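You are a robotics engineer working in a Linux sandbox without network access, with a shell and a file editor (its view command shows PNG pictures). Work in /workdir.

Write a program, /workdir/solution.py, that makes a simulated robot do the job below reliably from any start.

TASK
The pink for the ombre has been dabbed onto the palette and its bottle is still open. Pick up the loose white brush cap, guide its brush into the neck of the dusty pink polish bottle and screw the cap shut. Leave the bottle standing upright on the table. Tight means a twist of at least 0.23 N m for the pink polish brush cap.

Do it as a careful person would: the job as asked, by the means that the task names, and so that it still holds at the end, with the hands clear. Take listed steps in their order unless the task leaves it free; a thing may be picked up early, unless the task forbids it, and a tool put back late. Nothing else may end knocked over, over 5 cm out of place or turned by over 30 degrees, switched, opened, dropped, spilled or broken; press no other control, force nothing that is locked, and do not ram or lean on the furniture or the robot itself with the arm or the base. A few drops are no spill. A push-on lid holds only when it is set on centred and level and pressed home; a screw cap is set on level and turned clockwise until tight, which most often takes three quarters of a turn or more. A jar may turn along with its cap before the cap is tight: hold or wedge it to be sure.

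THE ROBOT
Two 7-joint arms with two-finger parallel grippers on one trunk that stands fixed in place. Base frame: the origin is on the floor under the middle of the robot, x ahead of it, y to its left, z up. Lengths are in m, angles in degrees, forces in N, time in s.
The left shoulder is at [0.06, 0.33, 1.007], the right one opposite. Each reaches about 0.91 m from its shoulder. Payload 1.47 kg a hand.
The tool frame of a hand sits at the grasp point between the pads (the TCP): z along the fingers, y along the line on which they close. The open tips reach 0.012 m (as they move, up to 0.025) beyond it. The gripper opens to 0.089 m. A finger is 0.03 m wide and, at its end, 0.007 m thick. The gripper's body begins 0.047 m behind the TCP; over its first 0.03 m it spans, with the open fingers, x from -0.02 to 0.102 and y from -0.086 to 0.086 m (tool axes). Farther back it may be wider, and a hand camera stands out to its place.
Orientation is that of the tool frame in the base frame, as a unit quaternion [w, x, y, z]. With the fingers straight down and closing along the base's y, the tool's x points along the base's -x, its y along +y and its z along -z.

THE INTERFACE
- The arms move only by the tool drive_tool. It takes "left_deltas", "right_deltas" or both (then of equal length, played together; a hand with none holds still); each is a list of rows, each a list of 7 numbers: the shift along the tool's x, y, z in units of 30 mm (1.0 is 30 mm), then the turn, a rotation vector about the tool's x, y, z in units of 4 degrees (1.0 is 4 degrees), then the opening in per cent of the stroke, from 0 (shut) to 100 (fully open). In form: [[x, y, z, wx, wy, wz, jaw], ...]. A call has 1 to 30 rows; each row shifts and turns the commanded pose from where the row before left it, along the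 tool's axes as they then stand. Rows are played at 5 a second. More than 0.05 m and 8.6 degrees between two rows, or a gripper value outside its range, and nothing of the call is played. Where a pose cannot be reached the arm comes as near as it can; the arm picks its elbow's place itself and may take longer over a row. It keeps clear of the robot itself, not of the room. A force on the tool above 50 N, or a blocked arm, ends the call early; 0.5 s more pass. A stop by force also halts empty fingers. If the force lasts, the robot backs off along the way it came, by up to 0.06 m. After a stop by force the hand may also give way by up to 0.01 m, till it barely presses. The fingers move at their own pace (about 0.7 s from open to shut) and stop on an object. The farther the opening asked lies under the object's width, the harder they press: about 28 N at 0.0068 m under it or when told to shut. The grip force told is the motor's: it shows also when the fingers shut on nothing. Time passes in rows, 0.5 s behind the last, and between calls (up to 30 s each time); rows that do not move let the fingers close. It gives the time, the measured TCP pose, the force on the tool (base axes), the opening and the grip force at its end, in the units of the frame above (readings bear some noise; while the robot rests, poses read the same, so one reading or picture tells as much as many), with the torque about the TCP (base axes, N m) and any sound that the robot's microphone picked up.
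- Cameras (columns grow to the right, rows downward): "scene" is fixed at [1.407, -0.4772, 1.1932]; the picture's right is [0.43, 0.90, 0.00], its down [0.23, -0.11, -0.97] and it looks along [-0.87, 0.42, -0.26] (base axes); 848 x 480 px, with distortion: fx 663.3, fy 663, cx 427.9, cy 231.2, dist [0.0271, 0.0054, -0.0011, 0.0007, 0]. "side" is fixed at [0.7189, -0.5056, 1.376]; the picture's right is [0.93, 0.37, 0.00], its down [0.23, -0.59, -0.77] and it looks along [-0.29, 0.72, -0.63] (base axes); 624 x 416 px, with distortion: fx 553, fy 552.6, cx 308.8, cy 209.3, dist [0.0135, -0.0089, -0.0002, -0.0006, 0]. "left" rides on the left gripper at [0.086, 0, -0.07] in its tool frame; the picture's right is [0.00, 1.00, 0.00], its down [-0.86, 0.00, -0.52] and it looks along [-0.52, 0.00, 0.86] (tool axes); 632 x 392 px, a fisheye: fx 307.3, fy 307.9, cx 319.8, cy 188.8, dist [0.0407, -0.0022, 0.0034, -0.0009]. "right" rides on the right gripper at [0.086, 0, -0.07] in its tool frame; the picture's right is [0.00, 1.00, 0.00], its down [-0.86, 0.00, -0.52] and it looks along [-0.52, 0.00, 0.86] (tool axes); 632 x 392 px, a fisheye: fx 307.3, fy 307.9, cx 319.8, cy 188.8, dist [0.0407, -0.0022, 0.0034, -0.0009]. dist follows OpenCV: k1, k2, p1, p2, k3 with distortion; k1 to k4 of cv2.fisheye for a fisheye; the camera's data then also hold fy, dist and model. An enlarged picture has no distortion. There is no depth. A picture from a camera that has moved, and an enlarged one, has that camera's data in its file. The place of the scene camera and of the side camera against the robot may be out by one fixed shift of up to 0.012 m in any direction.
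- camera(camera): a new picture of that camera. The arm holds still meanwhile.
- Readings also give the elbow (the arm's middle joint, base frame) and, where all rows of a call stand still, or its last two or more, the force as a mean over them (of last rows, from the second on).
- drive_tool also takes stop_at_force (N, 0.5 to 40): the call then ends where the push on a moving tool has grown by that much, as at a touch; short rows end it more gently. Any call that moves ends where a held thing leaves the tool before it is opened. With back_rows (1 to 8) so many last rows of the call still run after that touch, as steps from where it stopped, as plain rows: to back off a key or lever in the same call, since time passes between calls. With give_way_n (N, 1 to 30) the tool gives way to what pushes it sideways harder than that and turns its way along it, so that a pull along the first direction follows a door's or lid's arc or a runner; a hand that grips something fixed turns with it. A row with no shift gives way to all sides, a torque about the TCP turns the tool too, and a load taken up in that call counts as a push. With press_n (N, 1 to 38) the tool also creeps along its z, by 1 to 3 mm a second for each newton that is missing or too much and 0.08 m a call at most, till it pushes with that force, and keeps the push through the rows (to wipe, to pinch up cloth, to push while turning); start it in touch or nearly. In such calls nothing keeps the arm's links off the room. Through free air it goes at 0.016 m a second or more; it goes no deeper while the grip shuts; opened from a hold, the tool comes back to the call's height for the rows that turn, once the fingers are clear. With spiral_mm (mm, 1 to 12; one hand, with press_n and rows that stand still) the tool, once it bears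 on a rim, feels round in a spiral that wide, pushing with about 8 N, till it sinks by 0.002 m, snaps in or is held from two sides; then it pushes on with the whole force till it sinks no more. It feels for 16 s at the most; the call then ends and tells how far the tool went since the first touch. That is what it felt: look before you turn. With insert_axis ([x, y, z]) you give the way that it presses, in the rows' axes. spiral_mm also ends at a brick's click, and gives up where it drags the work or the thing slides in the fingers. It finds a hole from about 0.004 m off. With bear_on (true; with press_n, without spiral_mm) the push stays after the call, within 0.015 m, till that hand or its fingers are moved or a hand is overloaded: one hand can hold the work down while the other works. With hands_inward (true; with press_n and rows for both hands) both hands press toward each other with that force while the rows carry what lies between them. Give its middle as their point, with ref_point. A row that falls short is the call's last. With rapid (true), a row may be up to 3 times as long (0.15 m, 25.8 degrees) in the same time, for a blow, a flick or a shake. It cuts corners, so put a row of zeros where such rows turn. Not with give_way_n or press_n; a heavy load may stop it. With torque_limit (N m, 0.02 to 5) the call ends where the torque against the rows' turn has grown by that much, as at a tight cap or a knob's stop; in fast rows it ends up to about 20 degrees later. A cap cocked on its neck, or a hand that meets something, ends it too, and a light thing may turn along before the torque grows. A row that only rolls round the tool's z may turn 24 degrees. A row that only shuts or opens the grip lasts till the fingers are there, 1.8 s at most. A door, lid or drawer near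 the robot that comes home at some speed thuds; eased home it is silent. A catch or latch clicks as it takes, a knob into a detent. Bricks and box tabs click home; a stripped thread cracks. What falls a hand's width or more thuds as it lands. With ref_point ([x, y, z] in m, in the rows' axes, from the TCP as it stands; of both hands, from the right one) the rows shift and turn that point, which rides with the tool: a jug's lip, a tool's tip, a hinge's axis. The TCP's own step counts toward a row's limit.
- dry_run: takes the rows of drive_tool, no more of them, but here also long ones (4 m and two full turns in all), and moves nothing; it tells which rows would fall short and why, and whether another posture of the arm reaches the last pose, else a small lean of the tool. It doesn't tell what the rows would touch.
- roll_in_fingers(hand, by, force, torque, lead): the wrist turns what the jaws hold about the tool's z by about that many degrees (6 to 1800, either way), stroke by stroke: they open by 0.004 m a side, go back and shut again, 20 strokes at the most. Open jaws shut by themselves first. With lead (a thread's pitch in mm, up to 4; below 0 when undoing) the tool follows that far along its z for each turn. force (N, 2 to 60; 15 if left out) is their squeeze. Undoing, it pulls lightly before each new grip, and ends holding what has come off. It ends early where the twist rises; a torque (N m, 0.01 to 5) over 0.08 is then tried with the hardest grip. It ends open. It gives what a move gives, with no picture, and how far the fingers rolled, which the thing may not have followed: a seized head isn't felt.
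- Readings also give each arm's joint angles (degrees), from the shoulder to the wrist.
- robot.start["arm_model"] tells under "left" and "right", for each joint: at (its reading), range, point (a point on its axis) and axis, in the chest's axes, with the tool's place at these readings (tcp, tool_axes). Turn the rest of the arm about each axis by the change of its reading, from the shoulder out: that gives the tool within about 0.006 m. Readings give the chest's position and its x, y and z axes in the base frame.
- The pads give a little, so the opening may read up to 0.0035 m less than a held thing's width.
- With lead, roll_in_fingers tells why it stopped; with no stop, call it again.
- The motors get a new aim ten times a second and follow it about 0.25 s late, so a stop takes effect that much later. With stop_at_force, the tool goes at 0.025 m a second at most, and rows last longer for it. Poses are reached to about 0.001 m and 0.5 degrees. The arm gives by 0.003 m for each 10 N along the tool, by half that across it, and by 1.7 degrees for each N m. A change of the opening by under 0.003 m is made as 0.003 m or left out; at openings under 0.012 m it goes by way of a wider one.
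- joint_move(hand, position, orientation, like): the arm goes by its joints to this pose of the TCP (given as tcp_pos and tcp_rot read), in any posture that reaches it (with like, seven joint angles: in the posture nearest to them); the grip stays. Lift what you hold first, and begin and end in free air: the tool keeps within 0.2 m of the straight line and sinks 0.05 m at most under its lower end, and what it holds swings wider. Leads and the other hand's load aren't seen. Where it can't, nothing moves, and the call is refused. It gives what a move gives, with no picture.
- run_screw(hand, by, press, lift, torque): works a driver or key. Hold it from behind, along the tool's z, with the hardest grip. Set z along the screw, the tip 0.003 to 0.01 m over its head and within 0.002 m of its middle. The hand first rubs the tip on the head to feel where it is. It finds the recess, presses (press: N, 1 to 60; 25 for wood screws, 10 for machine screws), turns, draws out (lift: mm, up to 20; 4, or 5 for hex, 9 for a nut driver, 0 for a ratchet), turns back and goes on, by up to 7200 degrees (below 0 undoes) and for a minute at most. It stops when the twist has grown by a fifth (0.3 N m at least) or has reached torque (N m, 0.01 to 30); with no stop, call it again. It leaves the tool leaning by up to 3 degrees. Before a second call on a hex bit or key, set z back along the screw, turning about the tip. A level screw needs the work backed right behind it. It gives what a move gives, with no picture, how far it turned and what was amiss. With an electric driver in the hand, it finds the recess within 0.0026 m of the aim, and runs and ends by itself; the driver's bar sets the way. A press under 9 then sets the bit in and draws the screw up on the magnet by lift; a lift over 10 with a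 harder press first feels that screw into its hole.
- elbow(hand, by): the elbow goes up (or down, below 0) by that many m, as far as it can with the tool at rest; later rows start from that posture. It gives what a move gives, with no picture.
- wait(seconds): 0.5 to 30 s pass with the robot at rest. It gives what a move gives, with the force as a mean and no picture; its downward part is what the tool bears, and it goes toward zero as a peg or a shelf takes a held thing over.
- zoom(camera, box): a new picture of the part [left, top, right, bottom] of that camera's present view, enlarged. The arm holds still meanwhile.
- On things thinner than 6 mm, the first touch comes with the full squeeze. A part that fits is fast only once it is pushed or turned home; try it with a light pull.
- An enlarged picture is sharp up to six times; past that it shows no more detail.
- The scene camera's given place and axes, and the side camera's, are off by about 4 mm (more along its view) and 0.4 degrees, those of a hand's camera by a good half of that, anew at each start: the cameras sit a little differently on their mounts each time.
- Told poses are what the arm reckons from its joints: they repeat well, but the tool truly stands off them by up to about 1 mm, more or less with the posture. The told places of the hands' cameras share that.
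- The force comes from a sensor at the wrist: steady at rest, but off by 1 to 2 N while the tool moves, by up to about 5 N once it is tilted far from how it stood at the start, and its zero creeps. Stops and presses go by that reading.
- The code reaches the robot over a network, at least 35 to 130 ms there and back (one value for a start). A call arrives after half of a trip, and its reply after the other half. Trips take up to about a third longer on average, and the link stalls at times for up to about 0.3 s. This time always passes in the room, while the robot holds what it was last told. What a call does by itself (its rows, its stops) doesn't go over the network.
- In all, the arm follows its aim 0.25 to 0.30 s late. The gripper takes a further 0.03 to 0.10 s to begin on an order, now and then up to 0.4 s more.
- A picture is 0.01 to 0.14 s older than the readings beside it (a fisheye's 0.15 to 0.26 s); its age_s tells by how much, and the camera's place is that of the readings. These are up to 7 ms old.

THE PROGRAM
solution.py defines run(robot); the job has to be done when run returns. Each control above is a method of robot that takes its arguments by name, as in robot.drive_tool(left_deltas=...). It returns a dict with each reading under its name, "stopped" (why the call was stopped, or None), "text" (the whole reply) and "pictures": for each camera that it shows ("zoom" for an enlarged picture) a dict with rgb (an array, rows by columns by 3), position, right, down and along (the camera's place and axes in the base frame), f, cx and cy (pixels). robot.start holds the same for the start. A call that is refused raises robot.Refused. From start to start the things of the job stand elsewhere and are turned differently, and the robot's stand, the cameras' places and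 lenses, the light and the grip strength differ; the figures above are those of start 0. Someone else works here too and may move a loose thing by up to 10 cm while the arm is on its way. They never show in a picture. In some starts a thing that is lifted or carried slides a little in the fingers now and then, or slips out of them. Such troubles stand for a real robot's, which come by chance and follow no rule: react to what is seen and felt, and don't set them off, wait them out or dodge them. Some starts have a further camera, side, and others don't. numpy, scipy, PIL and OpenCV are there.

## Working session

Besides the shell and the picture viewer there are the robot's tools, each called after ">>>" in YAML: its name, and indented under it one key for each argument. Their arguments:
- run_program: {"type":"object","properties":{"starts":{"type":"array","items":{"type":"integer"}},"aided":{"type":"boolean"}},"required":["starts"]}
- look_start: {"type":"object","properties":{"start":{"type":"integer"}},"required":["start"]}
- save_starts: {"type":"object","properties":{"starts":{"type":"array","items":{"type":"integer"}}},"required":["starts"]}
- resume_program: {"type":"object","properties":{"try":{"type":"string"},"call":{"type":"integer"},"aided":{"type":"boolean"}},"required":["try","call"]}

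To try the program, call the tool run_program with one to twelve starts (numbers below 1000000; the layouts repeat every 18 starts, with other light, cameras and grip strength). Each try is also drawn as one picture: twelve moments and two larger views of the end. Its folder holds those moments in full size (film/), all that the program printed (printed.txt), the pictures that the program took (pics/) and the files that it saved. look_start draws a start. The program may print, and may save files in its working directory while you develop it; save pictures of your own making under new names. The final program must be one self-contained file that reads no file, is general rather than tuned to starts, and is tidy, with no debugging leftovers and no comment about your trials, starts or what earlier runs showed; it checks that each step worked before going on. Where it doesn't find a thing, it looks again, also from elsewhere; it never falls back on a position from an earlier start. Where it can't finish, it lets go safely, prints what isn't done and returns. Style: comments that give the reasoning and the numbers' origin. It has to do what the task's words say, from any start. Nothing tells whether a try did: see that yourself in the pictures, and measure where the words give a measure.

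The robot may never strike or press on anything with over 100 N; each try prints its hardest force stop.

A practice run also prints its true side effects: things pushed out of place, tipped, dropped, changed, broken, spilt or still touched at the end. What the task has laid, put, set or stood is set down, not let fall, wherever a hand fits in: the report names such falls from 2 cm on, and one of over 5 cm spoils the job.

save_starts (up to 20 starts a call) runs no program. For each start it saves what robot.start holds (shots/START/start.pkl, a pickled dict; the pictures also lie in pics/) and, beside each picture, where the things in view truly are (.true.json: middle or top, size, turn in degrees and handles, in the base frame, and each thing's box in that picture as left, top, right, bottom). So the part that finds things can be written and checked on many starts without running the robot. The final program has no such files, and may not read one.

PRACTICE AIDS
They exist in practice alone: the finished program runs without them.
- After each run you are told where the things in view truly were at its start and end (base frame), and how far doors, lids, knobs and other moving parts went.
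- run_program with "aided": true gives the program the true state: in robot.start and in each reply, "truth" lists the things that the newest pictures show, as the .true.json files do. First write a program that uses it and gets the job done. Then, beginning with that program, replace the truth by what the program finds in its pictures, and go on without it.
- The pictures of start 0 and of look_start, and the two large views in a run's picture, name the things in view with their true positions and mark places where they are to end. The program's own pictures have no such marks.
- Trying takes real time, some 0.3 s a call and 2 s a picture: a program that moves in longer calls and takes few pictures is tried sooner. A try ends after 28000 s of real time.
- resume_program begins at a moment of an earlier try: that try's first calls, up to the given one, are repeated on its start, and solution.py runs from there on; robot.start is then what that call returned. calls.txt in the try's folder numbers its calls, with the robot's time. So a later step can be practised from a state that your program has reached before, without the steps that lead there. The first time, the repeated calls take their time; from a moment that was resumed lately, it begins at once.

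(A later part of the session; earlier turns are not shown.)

View /tmp/m_scene0.png

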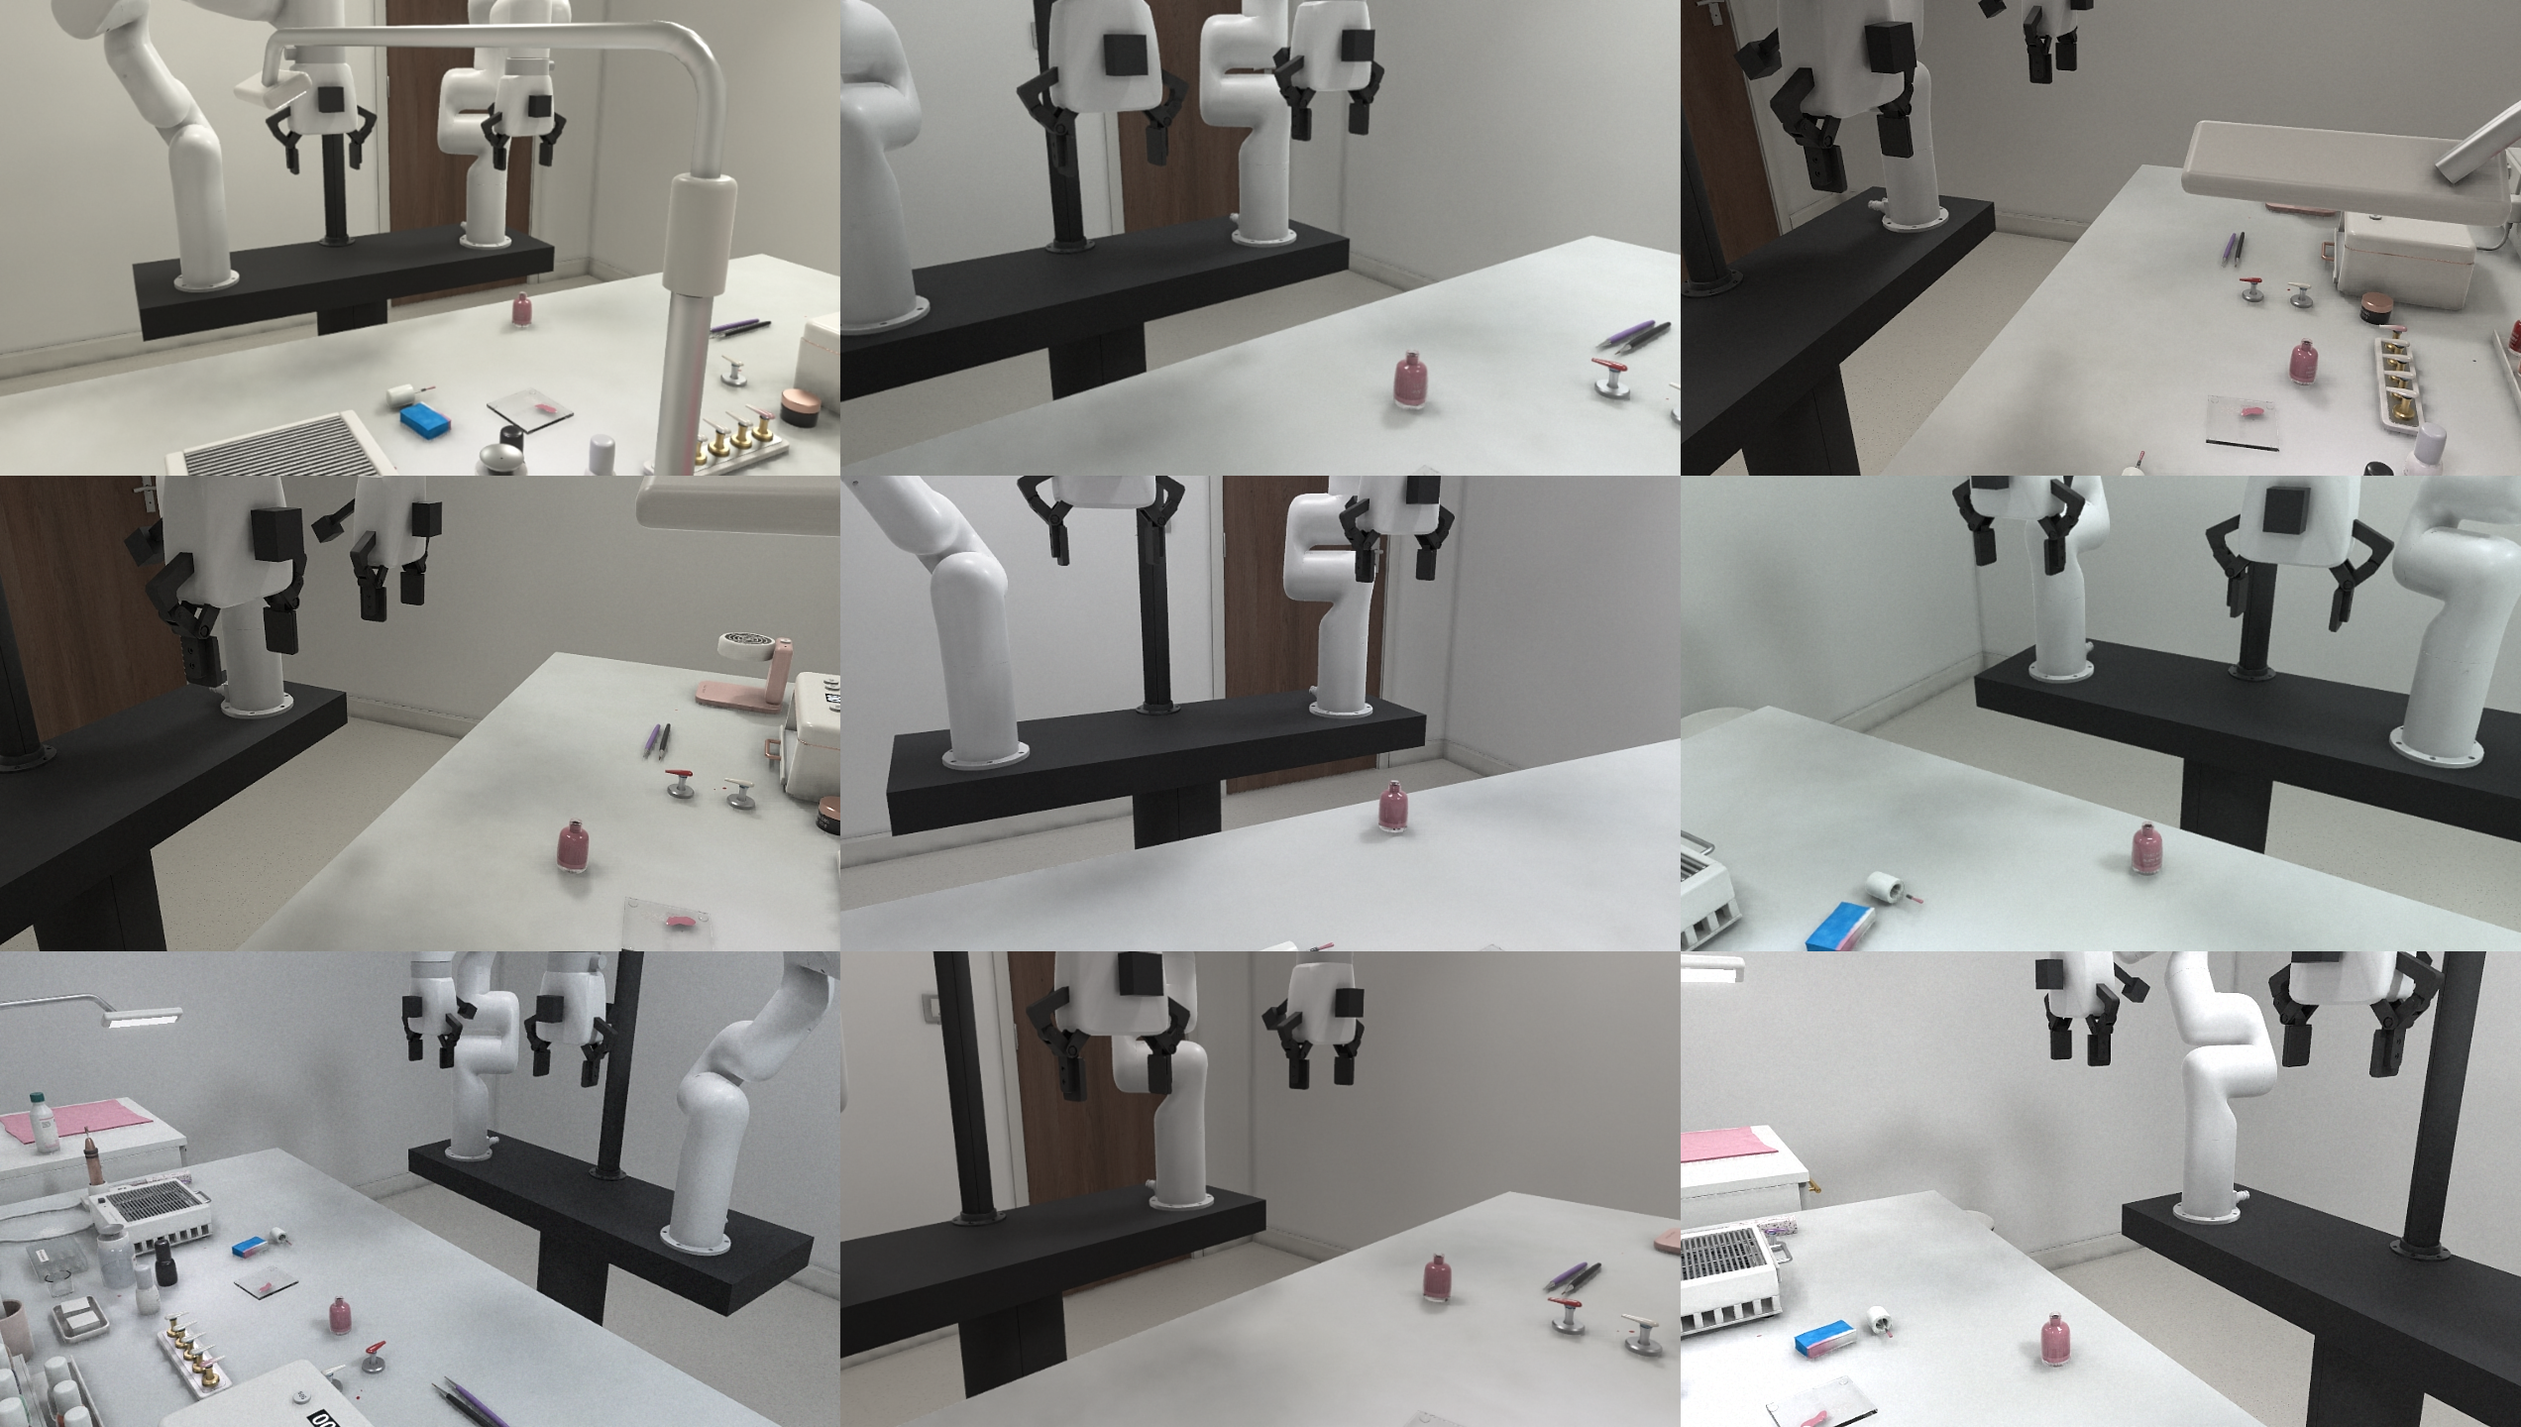

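View /tmp/m_scene1.png

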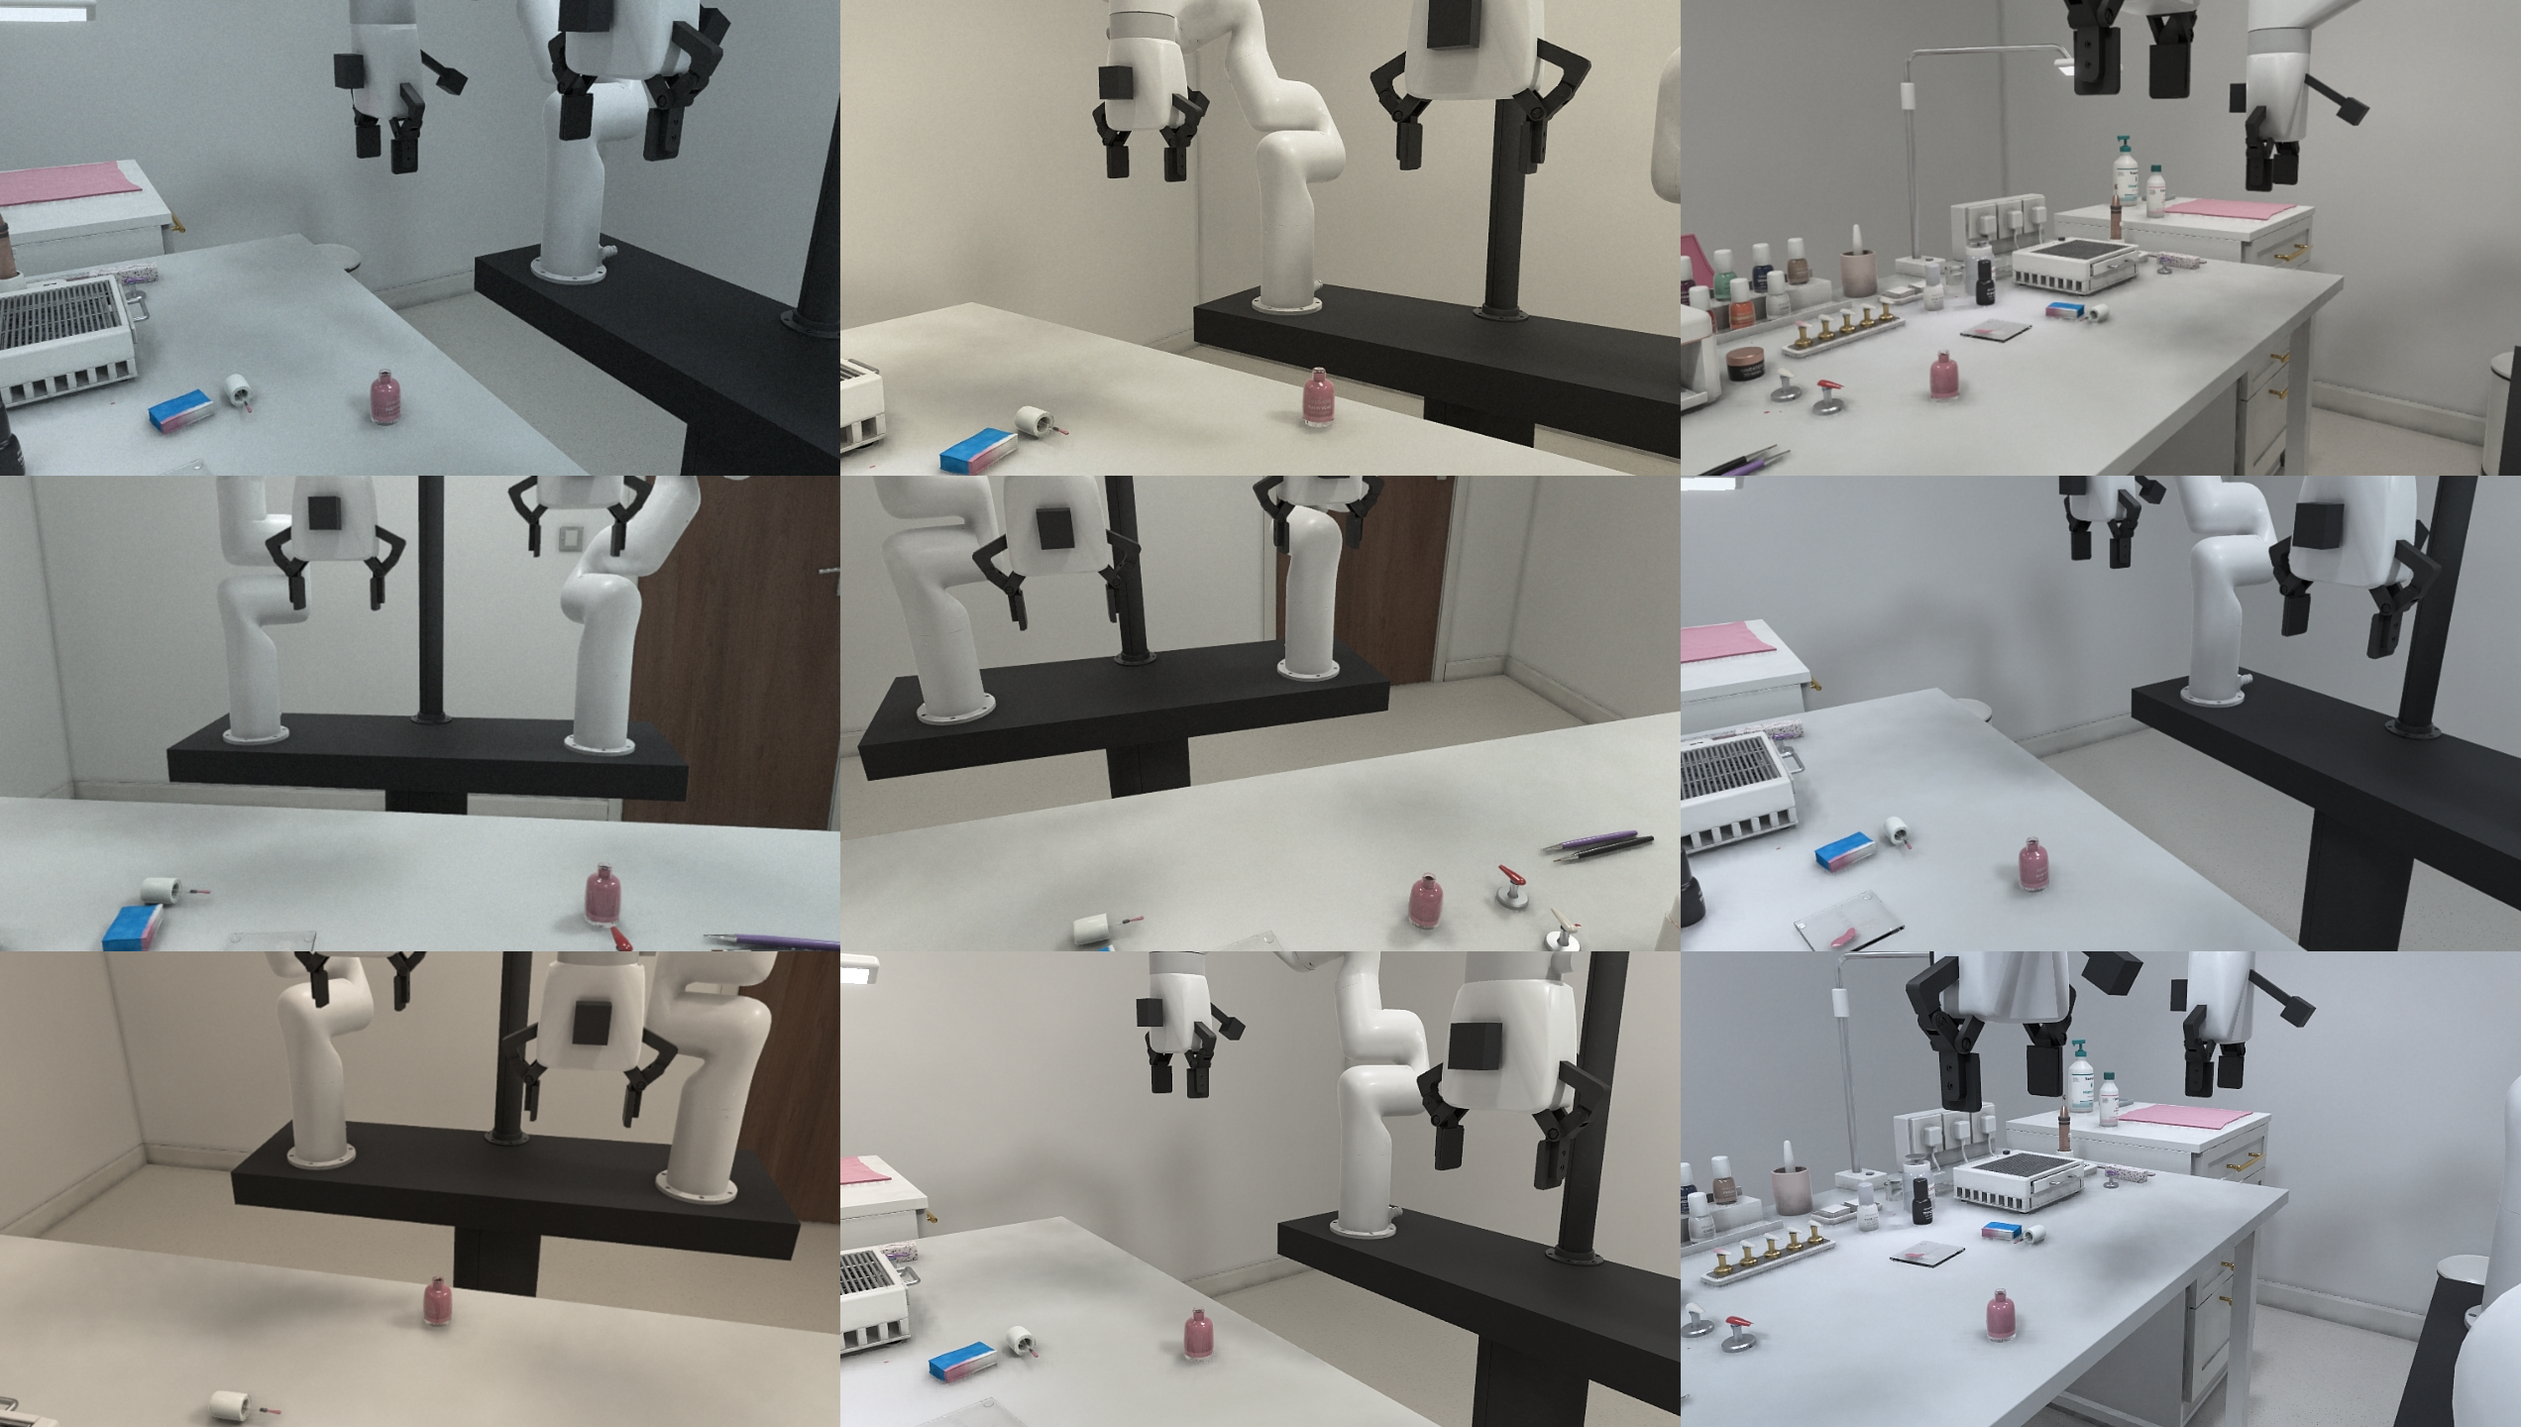

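View /tmp/m_right0.png

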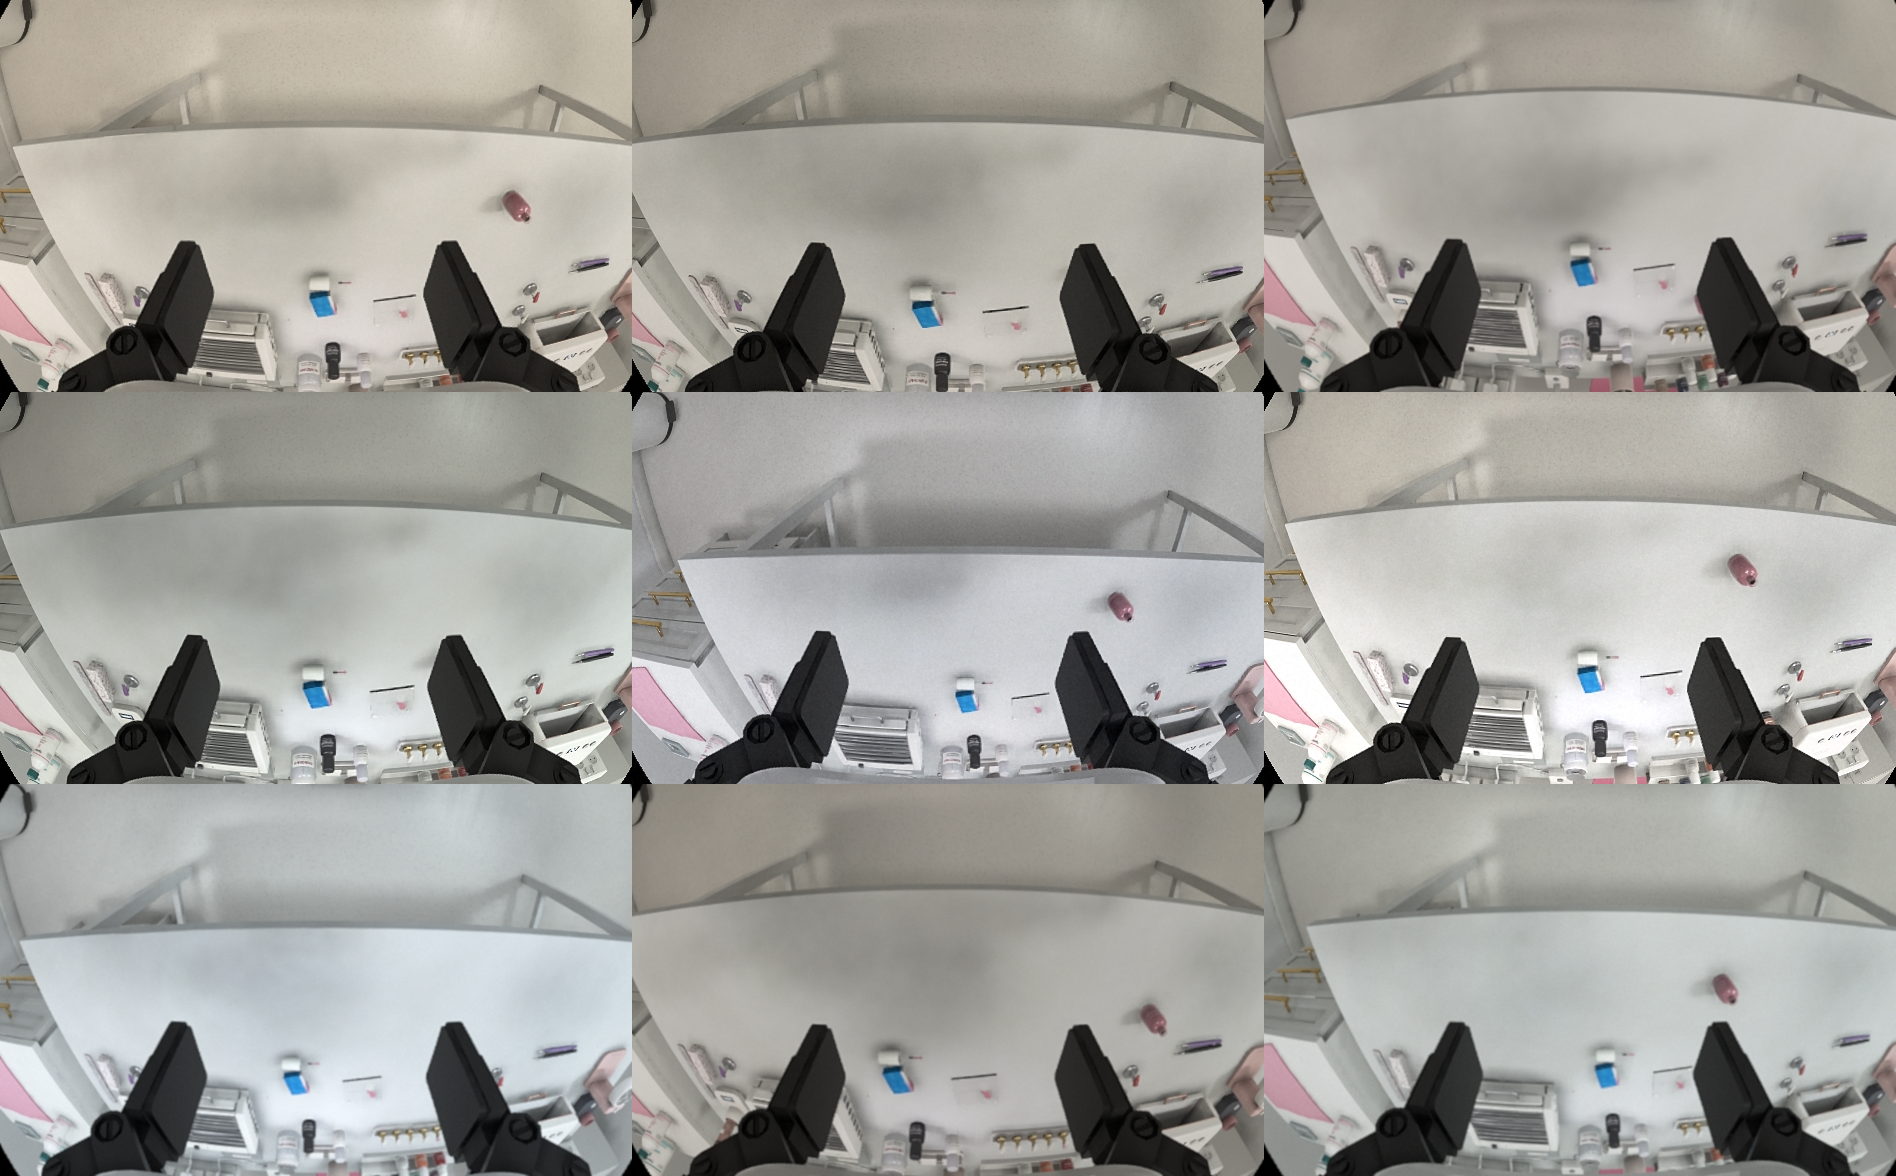

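>>> look_start:
  start: 2

```text
t: 0.0
left_tcp_pos: [0.4188, 0.1982, 1.0823]
left_tcp_rot: [0.0, -0.001, 1.0, 0.0]
left_ft_force: [0.0, 0.0, 0.0]
left_moment: [0.0, 0.0, 0.0]
left_gripper_width: 0.0889
left_grasp_force: 0.0
left_joint angles: [72.2, -26.5, -40.6, 116.2, -16.9, 84.7, -143.7]
left_elbow: [0.0638, 0.431, 1.2872]
right_tcp_pos: [0.4055, -0.2233, 1.0747]
right_tcp_rot: [0.0, 0.001, 1.0, 0.0]
right_ft_force: [0.0, 0.0, 0.0]
right_moment: [0.0, 0.0, 0.0]
right_gripper_width: 0.0889
right_grasp_force: 0.1
right_joint angles: [64.7, -29.9, -36.2, 120.9, -17.2, 84.3, -145.9]
right_elbow: [0.0411, -0.4419, 1.282]
chest position: [-0.0001, 0.0, 1.007]
chest axes: [[1.0, -0.0002, 0.0], [0.0002, 1.0, 0.0], [0.0, 0.0, 1.0]]
pictures: runs/002_start2/pics/000_scene.png, runs/002_start2/pics/000_right.png, runs/002_start2/pics/000_left.png, runs/002_start2/pics/000_side.png
```

```bash
cd /workdir; python3 - <<E
from PIL import Image
import os
w,h=624,416
im=Image.new('RGB',(w*3,h*3))
for i,s in enumerate([1,2,3,6,7,11,12,13,17]):
    im.paste(Image.open(f'/workdir/shots/{s}/pics/000_side.png'),((i%3)*w,(i//3)*h))
im.save(f'/tmp/m_side.png')
E
```

```text
(no output)
```

View /tmp/m_side.png

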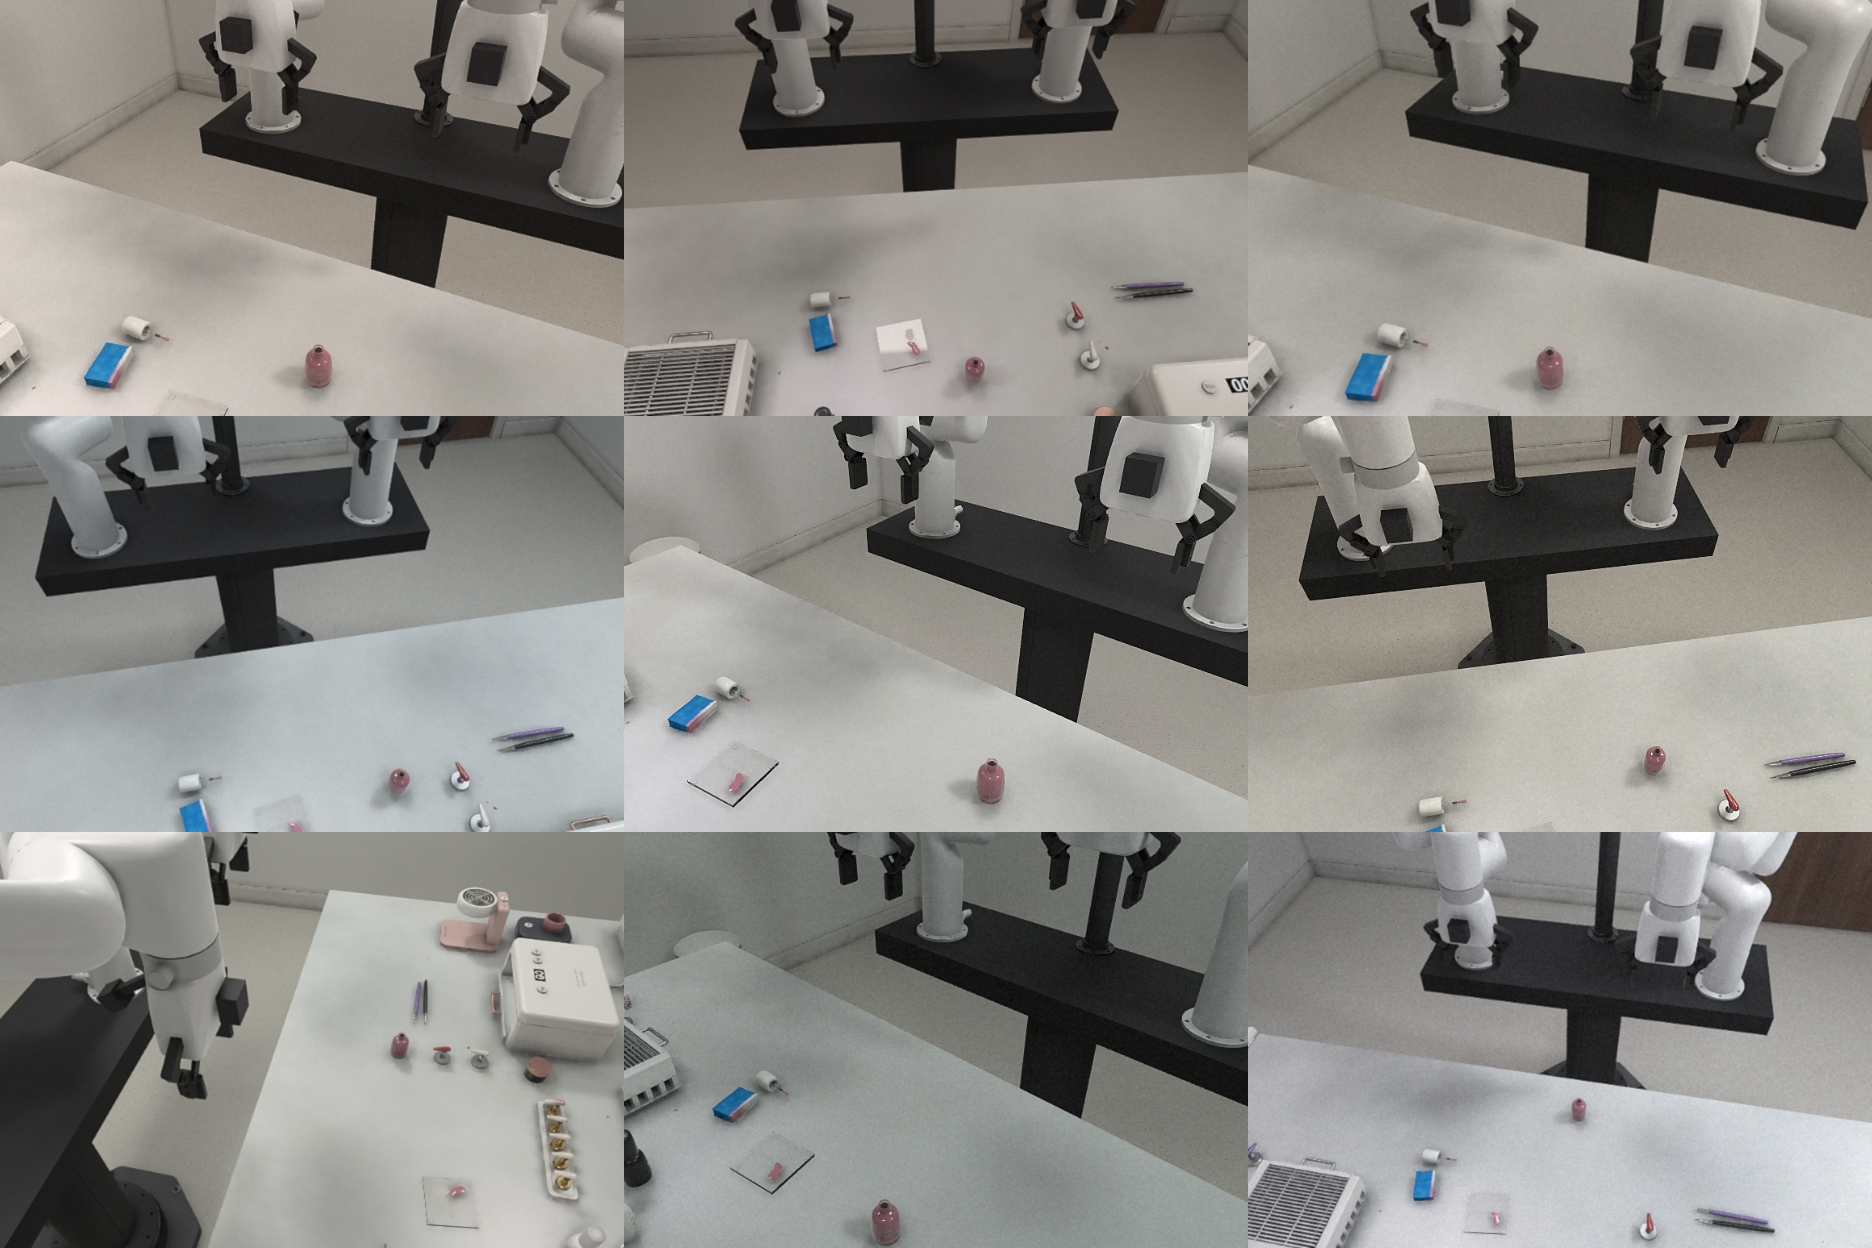

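```bash
mkdir -p /workdir/dev; cd /workdir; cat > dev/base.py <<'E'
import numpy as np, cv2
from scipy.spatial.transform import Rotation as Rot
UP=np.array([0,0,1.])
def unit(v):
    v=np.asarray(v,float); return v/np.linalg.norm(v)
def q2R(q): return Rot.from_quat([q[1],q[2],q[3],q[0]]).as_matrix()
def R2q(R):
    x,y,z,w=Rot.from_matrix(R).as_quat(); return [w,x,y,z]
def rotv(v): return Rot.from_rotvec(v).as_matrix()
def heading(a): return np.array([np.cos(np.radians(a)),np.sin(np.radians(a)),0])
def frame(az,dip,cam_up=True):
    h=heading(az); d=np.radians(dip)
    z=h*np.cos(d)-UP*np.sin(d); x=(UP*np.cos(d)+h*np.sin(d))*(1 if cam_up else -1)
    return np.column_stack([x,np.cross(z,x),z])
class Bot:
    def __init__(s,robot):
        s.r=robot; s.last=dict(robot.start); s.jaw={h:100*min(1,s.last[h+'_gripper_width']/0.089) for h in('left','right')}
    def upd(s,d): s.last.update({k:v for k,v in d.items() if k!='pictures'}); return d
    def pose(s,h): return np.array(s.last[h+'_tcp_pos']),q2R(s.last[h+'_tcp_rot'])
    def rows(s,h,p,R,jaw,step=0.03,turn=7,n=None,frm=None):
        p0,R0=frm or s.pose(h)
        rv=Rot.from_matrix(R0.T@R).as_rotvec()
        n=n or max(1,int(np.ceil(max(np.linalg.norm(p-p0)/step,np.degrees(np.linalg.norm(rv))/turn))))
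        out=[]
        for i in range(n):
            Ri=R0@rotv(rv*i/n)
            out.append([*map(float,Ri.T@(p-p0)/n/0.03),*map(float,np.degrees(rv)/n/4),float(jaw)])
        return out
    def move(s,h,p=None,R=None,jaw=None,step=0.03,turn=7,**kw):
        p0,R0=s.pose(h); p=p0 if p is None else np.array(p,float); R=R0 if R is None else R
        if jaw is not None: s.jaw[h]=jaw
        rows=s.rows(h,p,R,s.jaw[h],step,turn)
        for i in range(0,len(rows),30):
            d=s.upd(s.r.drive_tool(**{h+'_deltas':rows[i:i+30]},**kw))
            if d['stopped']: print('STOP',d['stopped']); break
        p1,R1=s.pose(h)
        print(h,'at',p1.round(4),'err mm',((p1-p)*1000).round(1),'deg',np.degrees(Rot.from_matrix(R1@R.T).as_rotvec()).round(2),'F',s.last[h+'_ft_force'],'M',s.last[h+'_moment'],'w',s.last[h+'_gripper_width'],s.last[h+'_grasp_force'],'q',s.last[h+'_joint angles'],'t',s.last['t'])
        return d
def project(c,P):
    P=np.atleast_2d(P)-c['position']; v=np.stack([P@c['right'],P@c['down'],P@c['along']],-1)
    f=c['f']; fy=c.get('fy',f); k=c.get('dist')
    if c.get('model')=='fisheye':
        r=np.hypot(v[:,0],v[:,1])+1e-12; t=np.arctan2(r,v[:,2]); td=t*(1+k[0]*t**2+k[1]*t**4+k[2]*t**6+k[3]*t**8)
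        x,y=v[:,0]*td/r,v[:,1]*td/r
    else:
        x,y=v[:,0]/v[:,2],v[:,1]/v[:,2]
        if k is not None:
            r2=x*x+y*y; g=1+k[0]*r2+k[1]*r2**2+k[4]*r2**3
            x,y=x*g+2*k[2]*x*y+k[3]*(r2+2*x*x),y*g+k[2]*(r2+2*y*y)+2*k[3]*x*y
    return np.stack([c['cx']+f*x,c['cy']+fy*y],-1)
def rays(c,uv):
    uv=np.atleast_2d(uv).astype(float); f=c['f']; fy=c.get('fy',f); k=c.get('dist')
    x,y=(uv[:,0]-c['cx'])/f,(uv[:,1]-c['cy'])/fy
    if c.get('model')=='fisheye':
        td=np.hypot(x,y)+1e-12; t=td.copy()
        for _ in range(12): t=td/(1+k[0]*t**2+k[1]*t**4+k[2]*t**6+k[3]*t**8)
        v=np.stack([x/td*np.sin(t),y/td*np.sin(t),np.cos(t)],-1)
    else:
        if k is not None:
            x,y=cv2.undistortPoints(np.stack([x,y],-1)[:,None],np.eye(3),np.array(k,float))[:,0].T
        v=np.stack([x,y,np.ones_like(x)],-1)
    v=v@np.array([c['right'],c['down'],c['along']])
    return v/np.linalg.norm(v,axis=1,keepdims=True)
def tri(lines):
    A=np.zeros((3,3));b=np.zeros(3)
    for o,d in lines:
        M=np.eye(3)-np.outer(d,d);A+=M;b+=M@o
    return np.linalg.solve(A,b)
def zoom_at(b,cam,P,half):
    d=b.upd(b.r.camera(camera=cam)); c=d['pictures'][cam]
    u,v=project(c,P)[0]
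    H,W=c['rgb'].shape[:2]
    box=[max(0,u-half*1.5),max(0,v-half),min(W,u+half*1.5),min(H,v+half)]
    d=b.r.zoom(camera=cam,box=[int(x) for x in box])
    z=d['pictures']['zoom']; print('zoom',cam,box,{k:(v if k!='rgb' else v.shape) for k,v in z.items()})
    return z
E
cat > dev/e1.py <<'E'
def run(robot):
    b=Bot(robot)
    T={t['name']:t for t in robot.start['truth']}
    print(robot.start['truth'][:2])
    cap=np.array(T['pink polish brush cap']['centre']); bot=np.array(T['pink polish bottle']['centre'])
    # gripper shape
    p,R=b.pose('right')
    zoom_at(b,'scene',p+[0,0,0.06],70)
    # left: look at bottle from the side, camera low
    R=frame(-50,50,False)
    d=b.move('left',bot-0.06*heading(-50)+[0,0,0.06],R)
    print(d['text']); print(d.keys(), d['pictures'].keys())
    zoom_at(b,'left',bot,60)
    zoom_at(b,'left',bot+[0,0,0.022],30)
    R=frame(0,70,False)
    b.move('right',cap+[-0.03,0,0.06],R)
    zoom_at(b,'right',cap,60)
    zoom_at(b,'scene',cap,30)
E
cat dev/base.py dev/e1.py > solution.py
python3 - <<'E'
import sys; sys.path.insert(0,'/workdir/dev')
from base import *
import pickle
def cam(s,c='scene'): return pickle.load(open(f'/workdir/shots/{s}/start.pkl','rb'))['pictures'][c]
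# lamp head: near end corners; table offsets relative to start 0
off={0:(0,0),2:(-.05,-.05),6:(0,.05),8:(0,0),9:(-.05,0),16:(.05,0),11:(0,0),3:(0,.05)}
def L(s,uv): c=cam(s); return (c['position']-np.array([*off[s],0]),rays(c,uv)[0])
print(tri([L(0,(238,92)),L(2,(2205-1696,185))]))
print(tri([L(6,(183,1026-960)),L(8,(1760-1696,985-960)),L(9,(93,10)),L(16,(885-848,985-960))]))
print(tri([L(6,(183,1026-960)),L(3,(645,510-480))]))
E
```

```text
[ 0.78338446 -0.36742412  1.1582231 ]
[ 0.78490117 -0.32960553  1.16220746]
[ 0.78054205 -0.35128226  1.15761981]
```

>>> run_program:
  starts: [0]
  aided: true

```text
start 0: the program ran to its end; ended at 6 s after 12 calls; force stops 0; side effects: none; picture: runs/003_start0/film.png
truly, at the start (base frame, m): pink polish bottle middle [0.561, 0.102, 0.787], turned 25.0 degrees; pink polish brush cap middle [0.71, -0.165, 0.772], turned 90.0 degrees; red nail tip middle [0.775, 0.244, 0.79], turned -170.0 degrees; ombre sponge middle [0.77, -0.175, 0.768]; tip stand middle [0.78, 0.245, 0.775], turned -170.0 degrees; dotting tool middle [0.723, 0.39, 0.764], turned 179.0 degrees
truly, at the end (base frame, m): pink polish bottle middle [0.561, 0.102, 0.787], turned 25.0 degrees; pink polish brush cap middle [0.71, -0.165, 0.772], turned 90.0 degrees; ombre sponge middle [0.77, -0.175, 0.768]; acrylic palette middle [0.8, -0.046, 0.764], turned -82.0 degrees; top gel brush cap middle [0.925, -0.155, 0.803], turned -82.0 degrees; top gel bottle middle [0.925, -0.155, 0.787], turned -82.0 degrees; filter drawer middle [0.858, -0.37, 0.802], slid to -0.0 (shut 0.0, open 0.132); red nail tip middle [0.775, 0.244, 0.79], turned -170.0 degrees; pleated filter middle [0.873, -0.37, 0.806], turned -90.0 degrees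; tip stand middle [0.78, 0.245, 0.775], turned -170.0 degrees; dust collector middle [0.885, -0.37, 0.793], turned -90.0 degrees; base gel brush cap middle [0.975, -0.085, 0.803], turned -102.0 degrees; pump head middle [0.985, -0.205, 0.807], turned -90.0 degrees; pump dish middle [0.985, -0.205, 0.856], slid to -0.0 (shut 0.0, open 0.006); remover pump bottle middle [0.985, -0.205, 0.802], turned -90.0 degrees; base gel bottle middle [0.975, -0.085, 0.787], turned -102.0 degrees
truly, parts that move: filter drawer slides from 0 (shut) to 132 (open) mm: -0 at the start, -0 to -0 on the way, -0 at the end; collector fan turns from 0 (shut) to 360 (open) degrees: 0 at the start, 0 to 0 on the way, 0 at the end; pump dish slides from 0 (shut) to 6 (open) mm: -0 at the start, -0 to -0 on the way, -0 at the end
ght_grasp_force: 0.0
right_joint angles: [81.7, -27.2, -49.3, 122.5, -20.8, 76.8, -139.3]
right_elbow: [0.0839, -0.4378, 1.2829]
left joints allow a turn about the tool's z of: [20.0, -360.0]
chest position: [-0.0, -0.0, 1.007]
chest axes: [[1.0, 0.0, 0.0], [0.0, 1.0, 0.0], [0.0, 0.0, 1.0]]
dict_keys(['stopped', 'text', 't', 'left_tcp_pos', 'left_tcp_rot', 'left_ft_force', 'left_moment', 'left_gripper_width', 'left_grasp_force', 'left_joint angles', 'left_elbow', 'right_tcp_pos', 'right_tcp_rot', 'right_ft_force', 'right_moment', 'right_gripper_width', 'right_grasp_force', 'right_joint angles', 'right_elbow', "left joints allow a turn about the tool's z of", 'chest position', 'chest axes', 'truth', 'pictures']) dict_keys([])
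zoom left [np.float64(230.28521877987083), np.float64(129.17229187349406), np.float64(410.28521877987083), np.float64(249.17229187349406)] {'position': array([0.4509, 0.232 , 0.8447]), 'right': array([0.7646, 0.6444, 0.0017]), 'down': array([ 0.2063, -0.2473,  0.9467]), 'along': array([ 0.6105, -0.7236, -0.322 ]), 'f': 1039.4, 'cx': 315.1, 'cy': 315.1, 'age_s': 0.238, 'rgb': (632, 632, 3)}
zoom left [np.float64(275.38323684055405), np.float64(196.19531867170414), np.float64(365.38323684055405), np.float64(256.1953186717042)] {'position': array([0.4509, 0.232 , 0.8447]), 'right': array([0.7645, 0.6446, 0.0016]), 'down': array([ 0.2066, -0.2472,  0.9467]), 'along': array([ 0.6106, -0.7235, -0.3221]), 'f': 2114.5, 'cx': 314.4, 'cy': 55.6, 'age_s': 0.214, 'rgb': (632, 632, 3)}
right at [ 0.6792 -0.1653  0.8309] err mm [-0.8 -0.3 -1.1] deg [-0.13  0.08  0.09] F [0.0, 0.0, 0.5] M [0.0, 0.02, 0.02] w 0.0888 0.1 q [39.4, 33.7, -25.5, 104.9, 16.1, 25.9, -173.4] t 6.1
zoom right [np.float64(230.8449350195997), np.float64(148.80311289661822), np.float64(410.8449350195997), np.float64(268.80311289661825)] {'position': array([ 0.5749, -0.1653,  0.8677]), 'right': array([-0.0018,  1.    , -0.0036]), 'down': array([0.6292, 0.004 , 0.7772]), 'along': array([ 0.7772, -0.0008, -0.6292]), 'f': 1030.3, 'cx': 315.2, 'cy': 247.5, 'age_s': 0.228, 'rgb': (632, 632, 3)}
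zoom scene [np.float64(366.7990202270741), np.float64(366.09341013523806), np.float64(456.7990202270741), np.float64(426.09341013523806)] {'position': array([ 1.407 , -0.4772,  1.1932]), 'right': array([0.4332, 0.9013, 0.    ]), 'down': array([ 0.2322, -0.1116, -0.9662]), 'along': array([-0.8709,  0.4186, -0.2576]), 'f': 5340.7, 'cx': 560.0, 'cy': -1085.0, 'age_s': 0.049, 'rgb': (482, 848, 3)}
```

```bash
cd /workdir; ls runs/003_start0 runs/003_start0/pics; cat runs/003_start0/calls.txt; head -c 1500 runs/003_start0/printed.txt; cat > dev/mont.py <<'E'
import sys
from PIL import Image
out=sys.argv[1]; cols=int(sys.argv[2]); h=int(sys.argv[3]); fs=sys.argv[4:]
ims=[Image.open(f).convert('RGB') for f in fs]
ims=[i.resize((int(i.width*h/i.height),h),Image.LANCZOS) for i in ims]
rows=[ims[i:i+cols] for i in range(0,len(ims),cols)]
W=max(sum(i.width for i in r) for r in rows)
m=Image.new('RGB',(W,h*len(rows)))
for k,r in enumerate(rows):
    x=0
    for i in r: m.paste(i,(x,k*h)); x+=i.width
m.save(out)
E
python3 dev/mont.py /tmp/a.png 3 632 runs/003_start0/pics/*zoom*.png
```

```text
runs/003_start0:
calls.txt
film
film.png
pics
printed.txt
solution.py

runs/003_start0/pics:
000_left.json
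000_left.png
000_right.json
000_right.png
000_scene.json
000_scene.png
000_side.json
000_side.png
001_scene.json
001_scene.png
002_zoom.json
002_zoom.png
004_left.json
004_left.png
005_zoom.json
005_zoom.png
006_left.json
006_left.png
007_zoom.json
007_zoom.png
010_right.json
010_right.png
011_zoom.json
011_zoom.png
012_scene.json
012_scene.png
013_zoom.json
013_zoom.png
1 0.1 s camera
2 0.1 s zoom
3 2.9 s drive_tool
4 2.9 s camera
5 3.0 s zoom
6 3.1 s camera
7 3.1 s zoom
8 6.1 s drive_tool
9 6.1 s camera
10 6.2 s zoom
11 6.2 s camera
12 6.3 s zoom
[{'name': 'pink polish bottle', 'centre': [0.561, 0.102, 0.787], 'size': [0.032, 0.034, 0.055], 'yaw': 25.0, 'tilt': 0, 'foot_top_z': [0.76, 0.815]}, {'name': 'pink polish brush cap', 'centre': [0.71, -0.165, 0.772], 'size': [0.024, 0.024, 0.067], 'yaw': 90.0, 'tilt': 91, 'foot_top_z': [0.759, 0.784]}]
zoom scene [np.float64(218.25523898936223), np.float64(54.95845023349811), np.float64(428.2552389893622), np.float64(194.95845023349813)] {'position': array([ 1.407 , -0.4772,  1.1932]), 'right': array([0.4332, 0.9013, 0.    ]), 'down': array([ 0.2322, -0.1116, -0.9662]), 'along': array([-0.8709,  0.4186, -0.2576]), 'f': 2288.0, 'cx': 784.9, 'cy': 609.6, 'age_s': 0.055, 'rgb': (482, 848, 3)}
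left at [0.5223 0.1476 0.8463] err mm [-0.1 -0.4 -0.7] deg [-0.01 -0.15  0.02] F [-2.8, -1.0, 0.7] M [0.16, -0.28, 0.27] w 0.0888 0.0 q [123.1, -30.3, -119.1, 142.7, -59.8, -6.8, -174.6] t 2.9
t: 2.9
left_tcp_pos: [0.5223, 0.1476, 0.8463]
left_tcp_rot: [0.311, 0.397, 0.851, -0.144]
left_ft_force: [-2.8, -1.0, 0.7]
left_moment: [0.16, -0.28, 0.27]
left_gripper_width: 0.0888
left_grasp_force: 0.0
left_joint angles: [123.1, -30.3, -119.1, 142.7, -59.8, -6.8, -174.6]
left_elbow: [0.191, 0.447, 1.2471]
right_tcp_pos: [0.4258, -0.1813, 1.0296]
right_tcp_rot: [0.0, 0.001, 1.0, 0.001]
right_ft_force: [-0.2, -0.1, 0.3]
right_moment: [0.02, -0.03, 0.0]
right_gripper_width: 0.0888
right_grasp_force: 0.0
right_joint angles: [81.7, -27.2, -49.3, 122.5, -20.8, 76.8, -139.3]
right_elbow: [0.0839, -0.4378,
```

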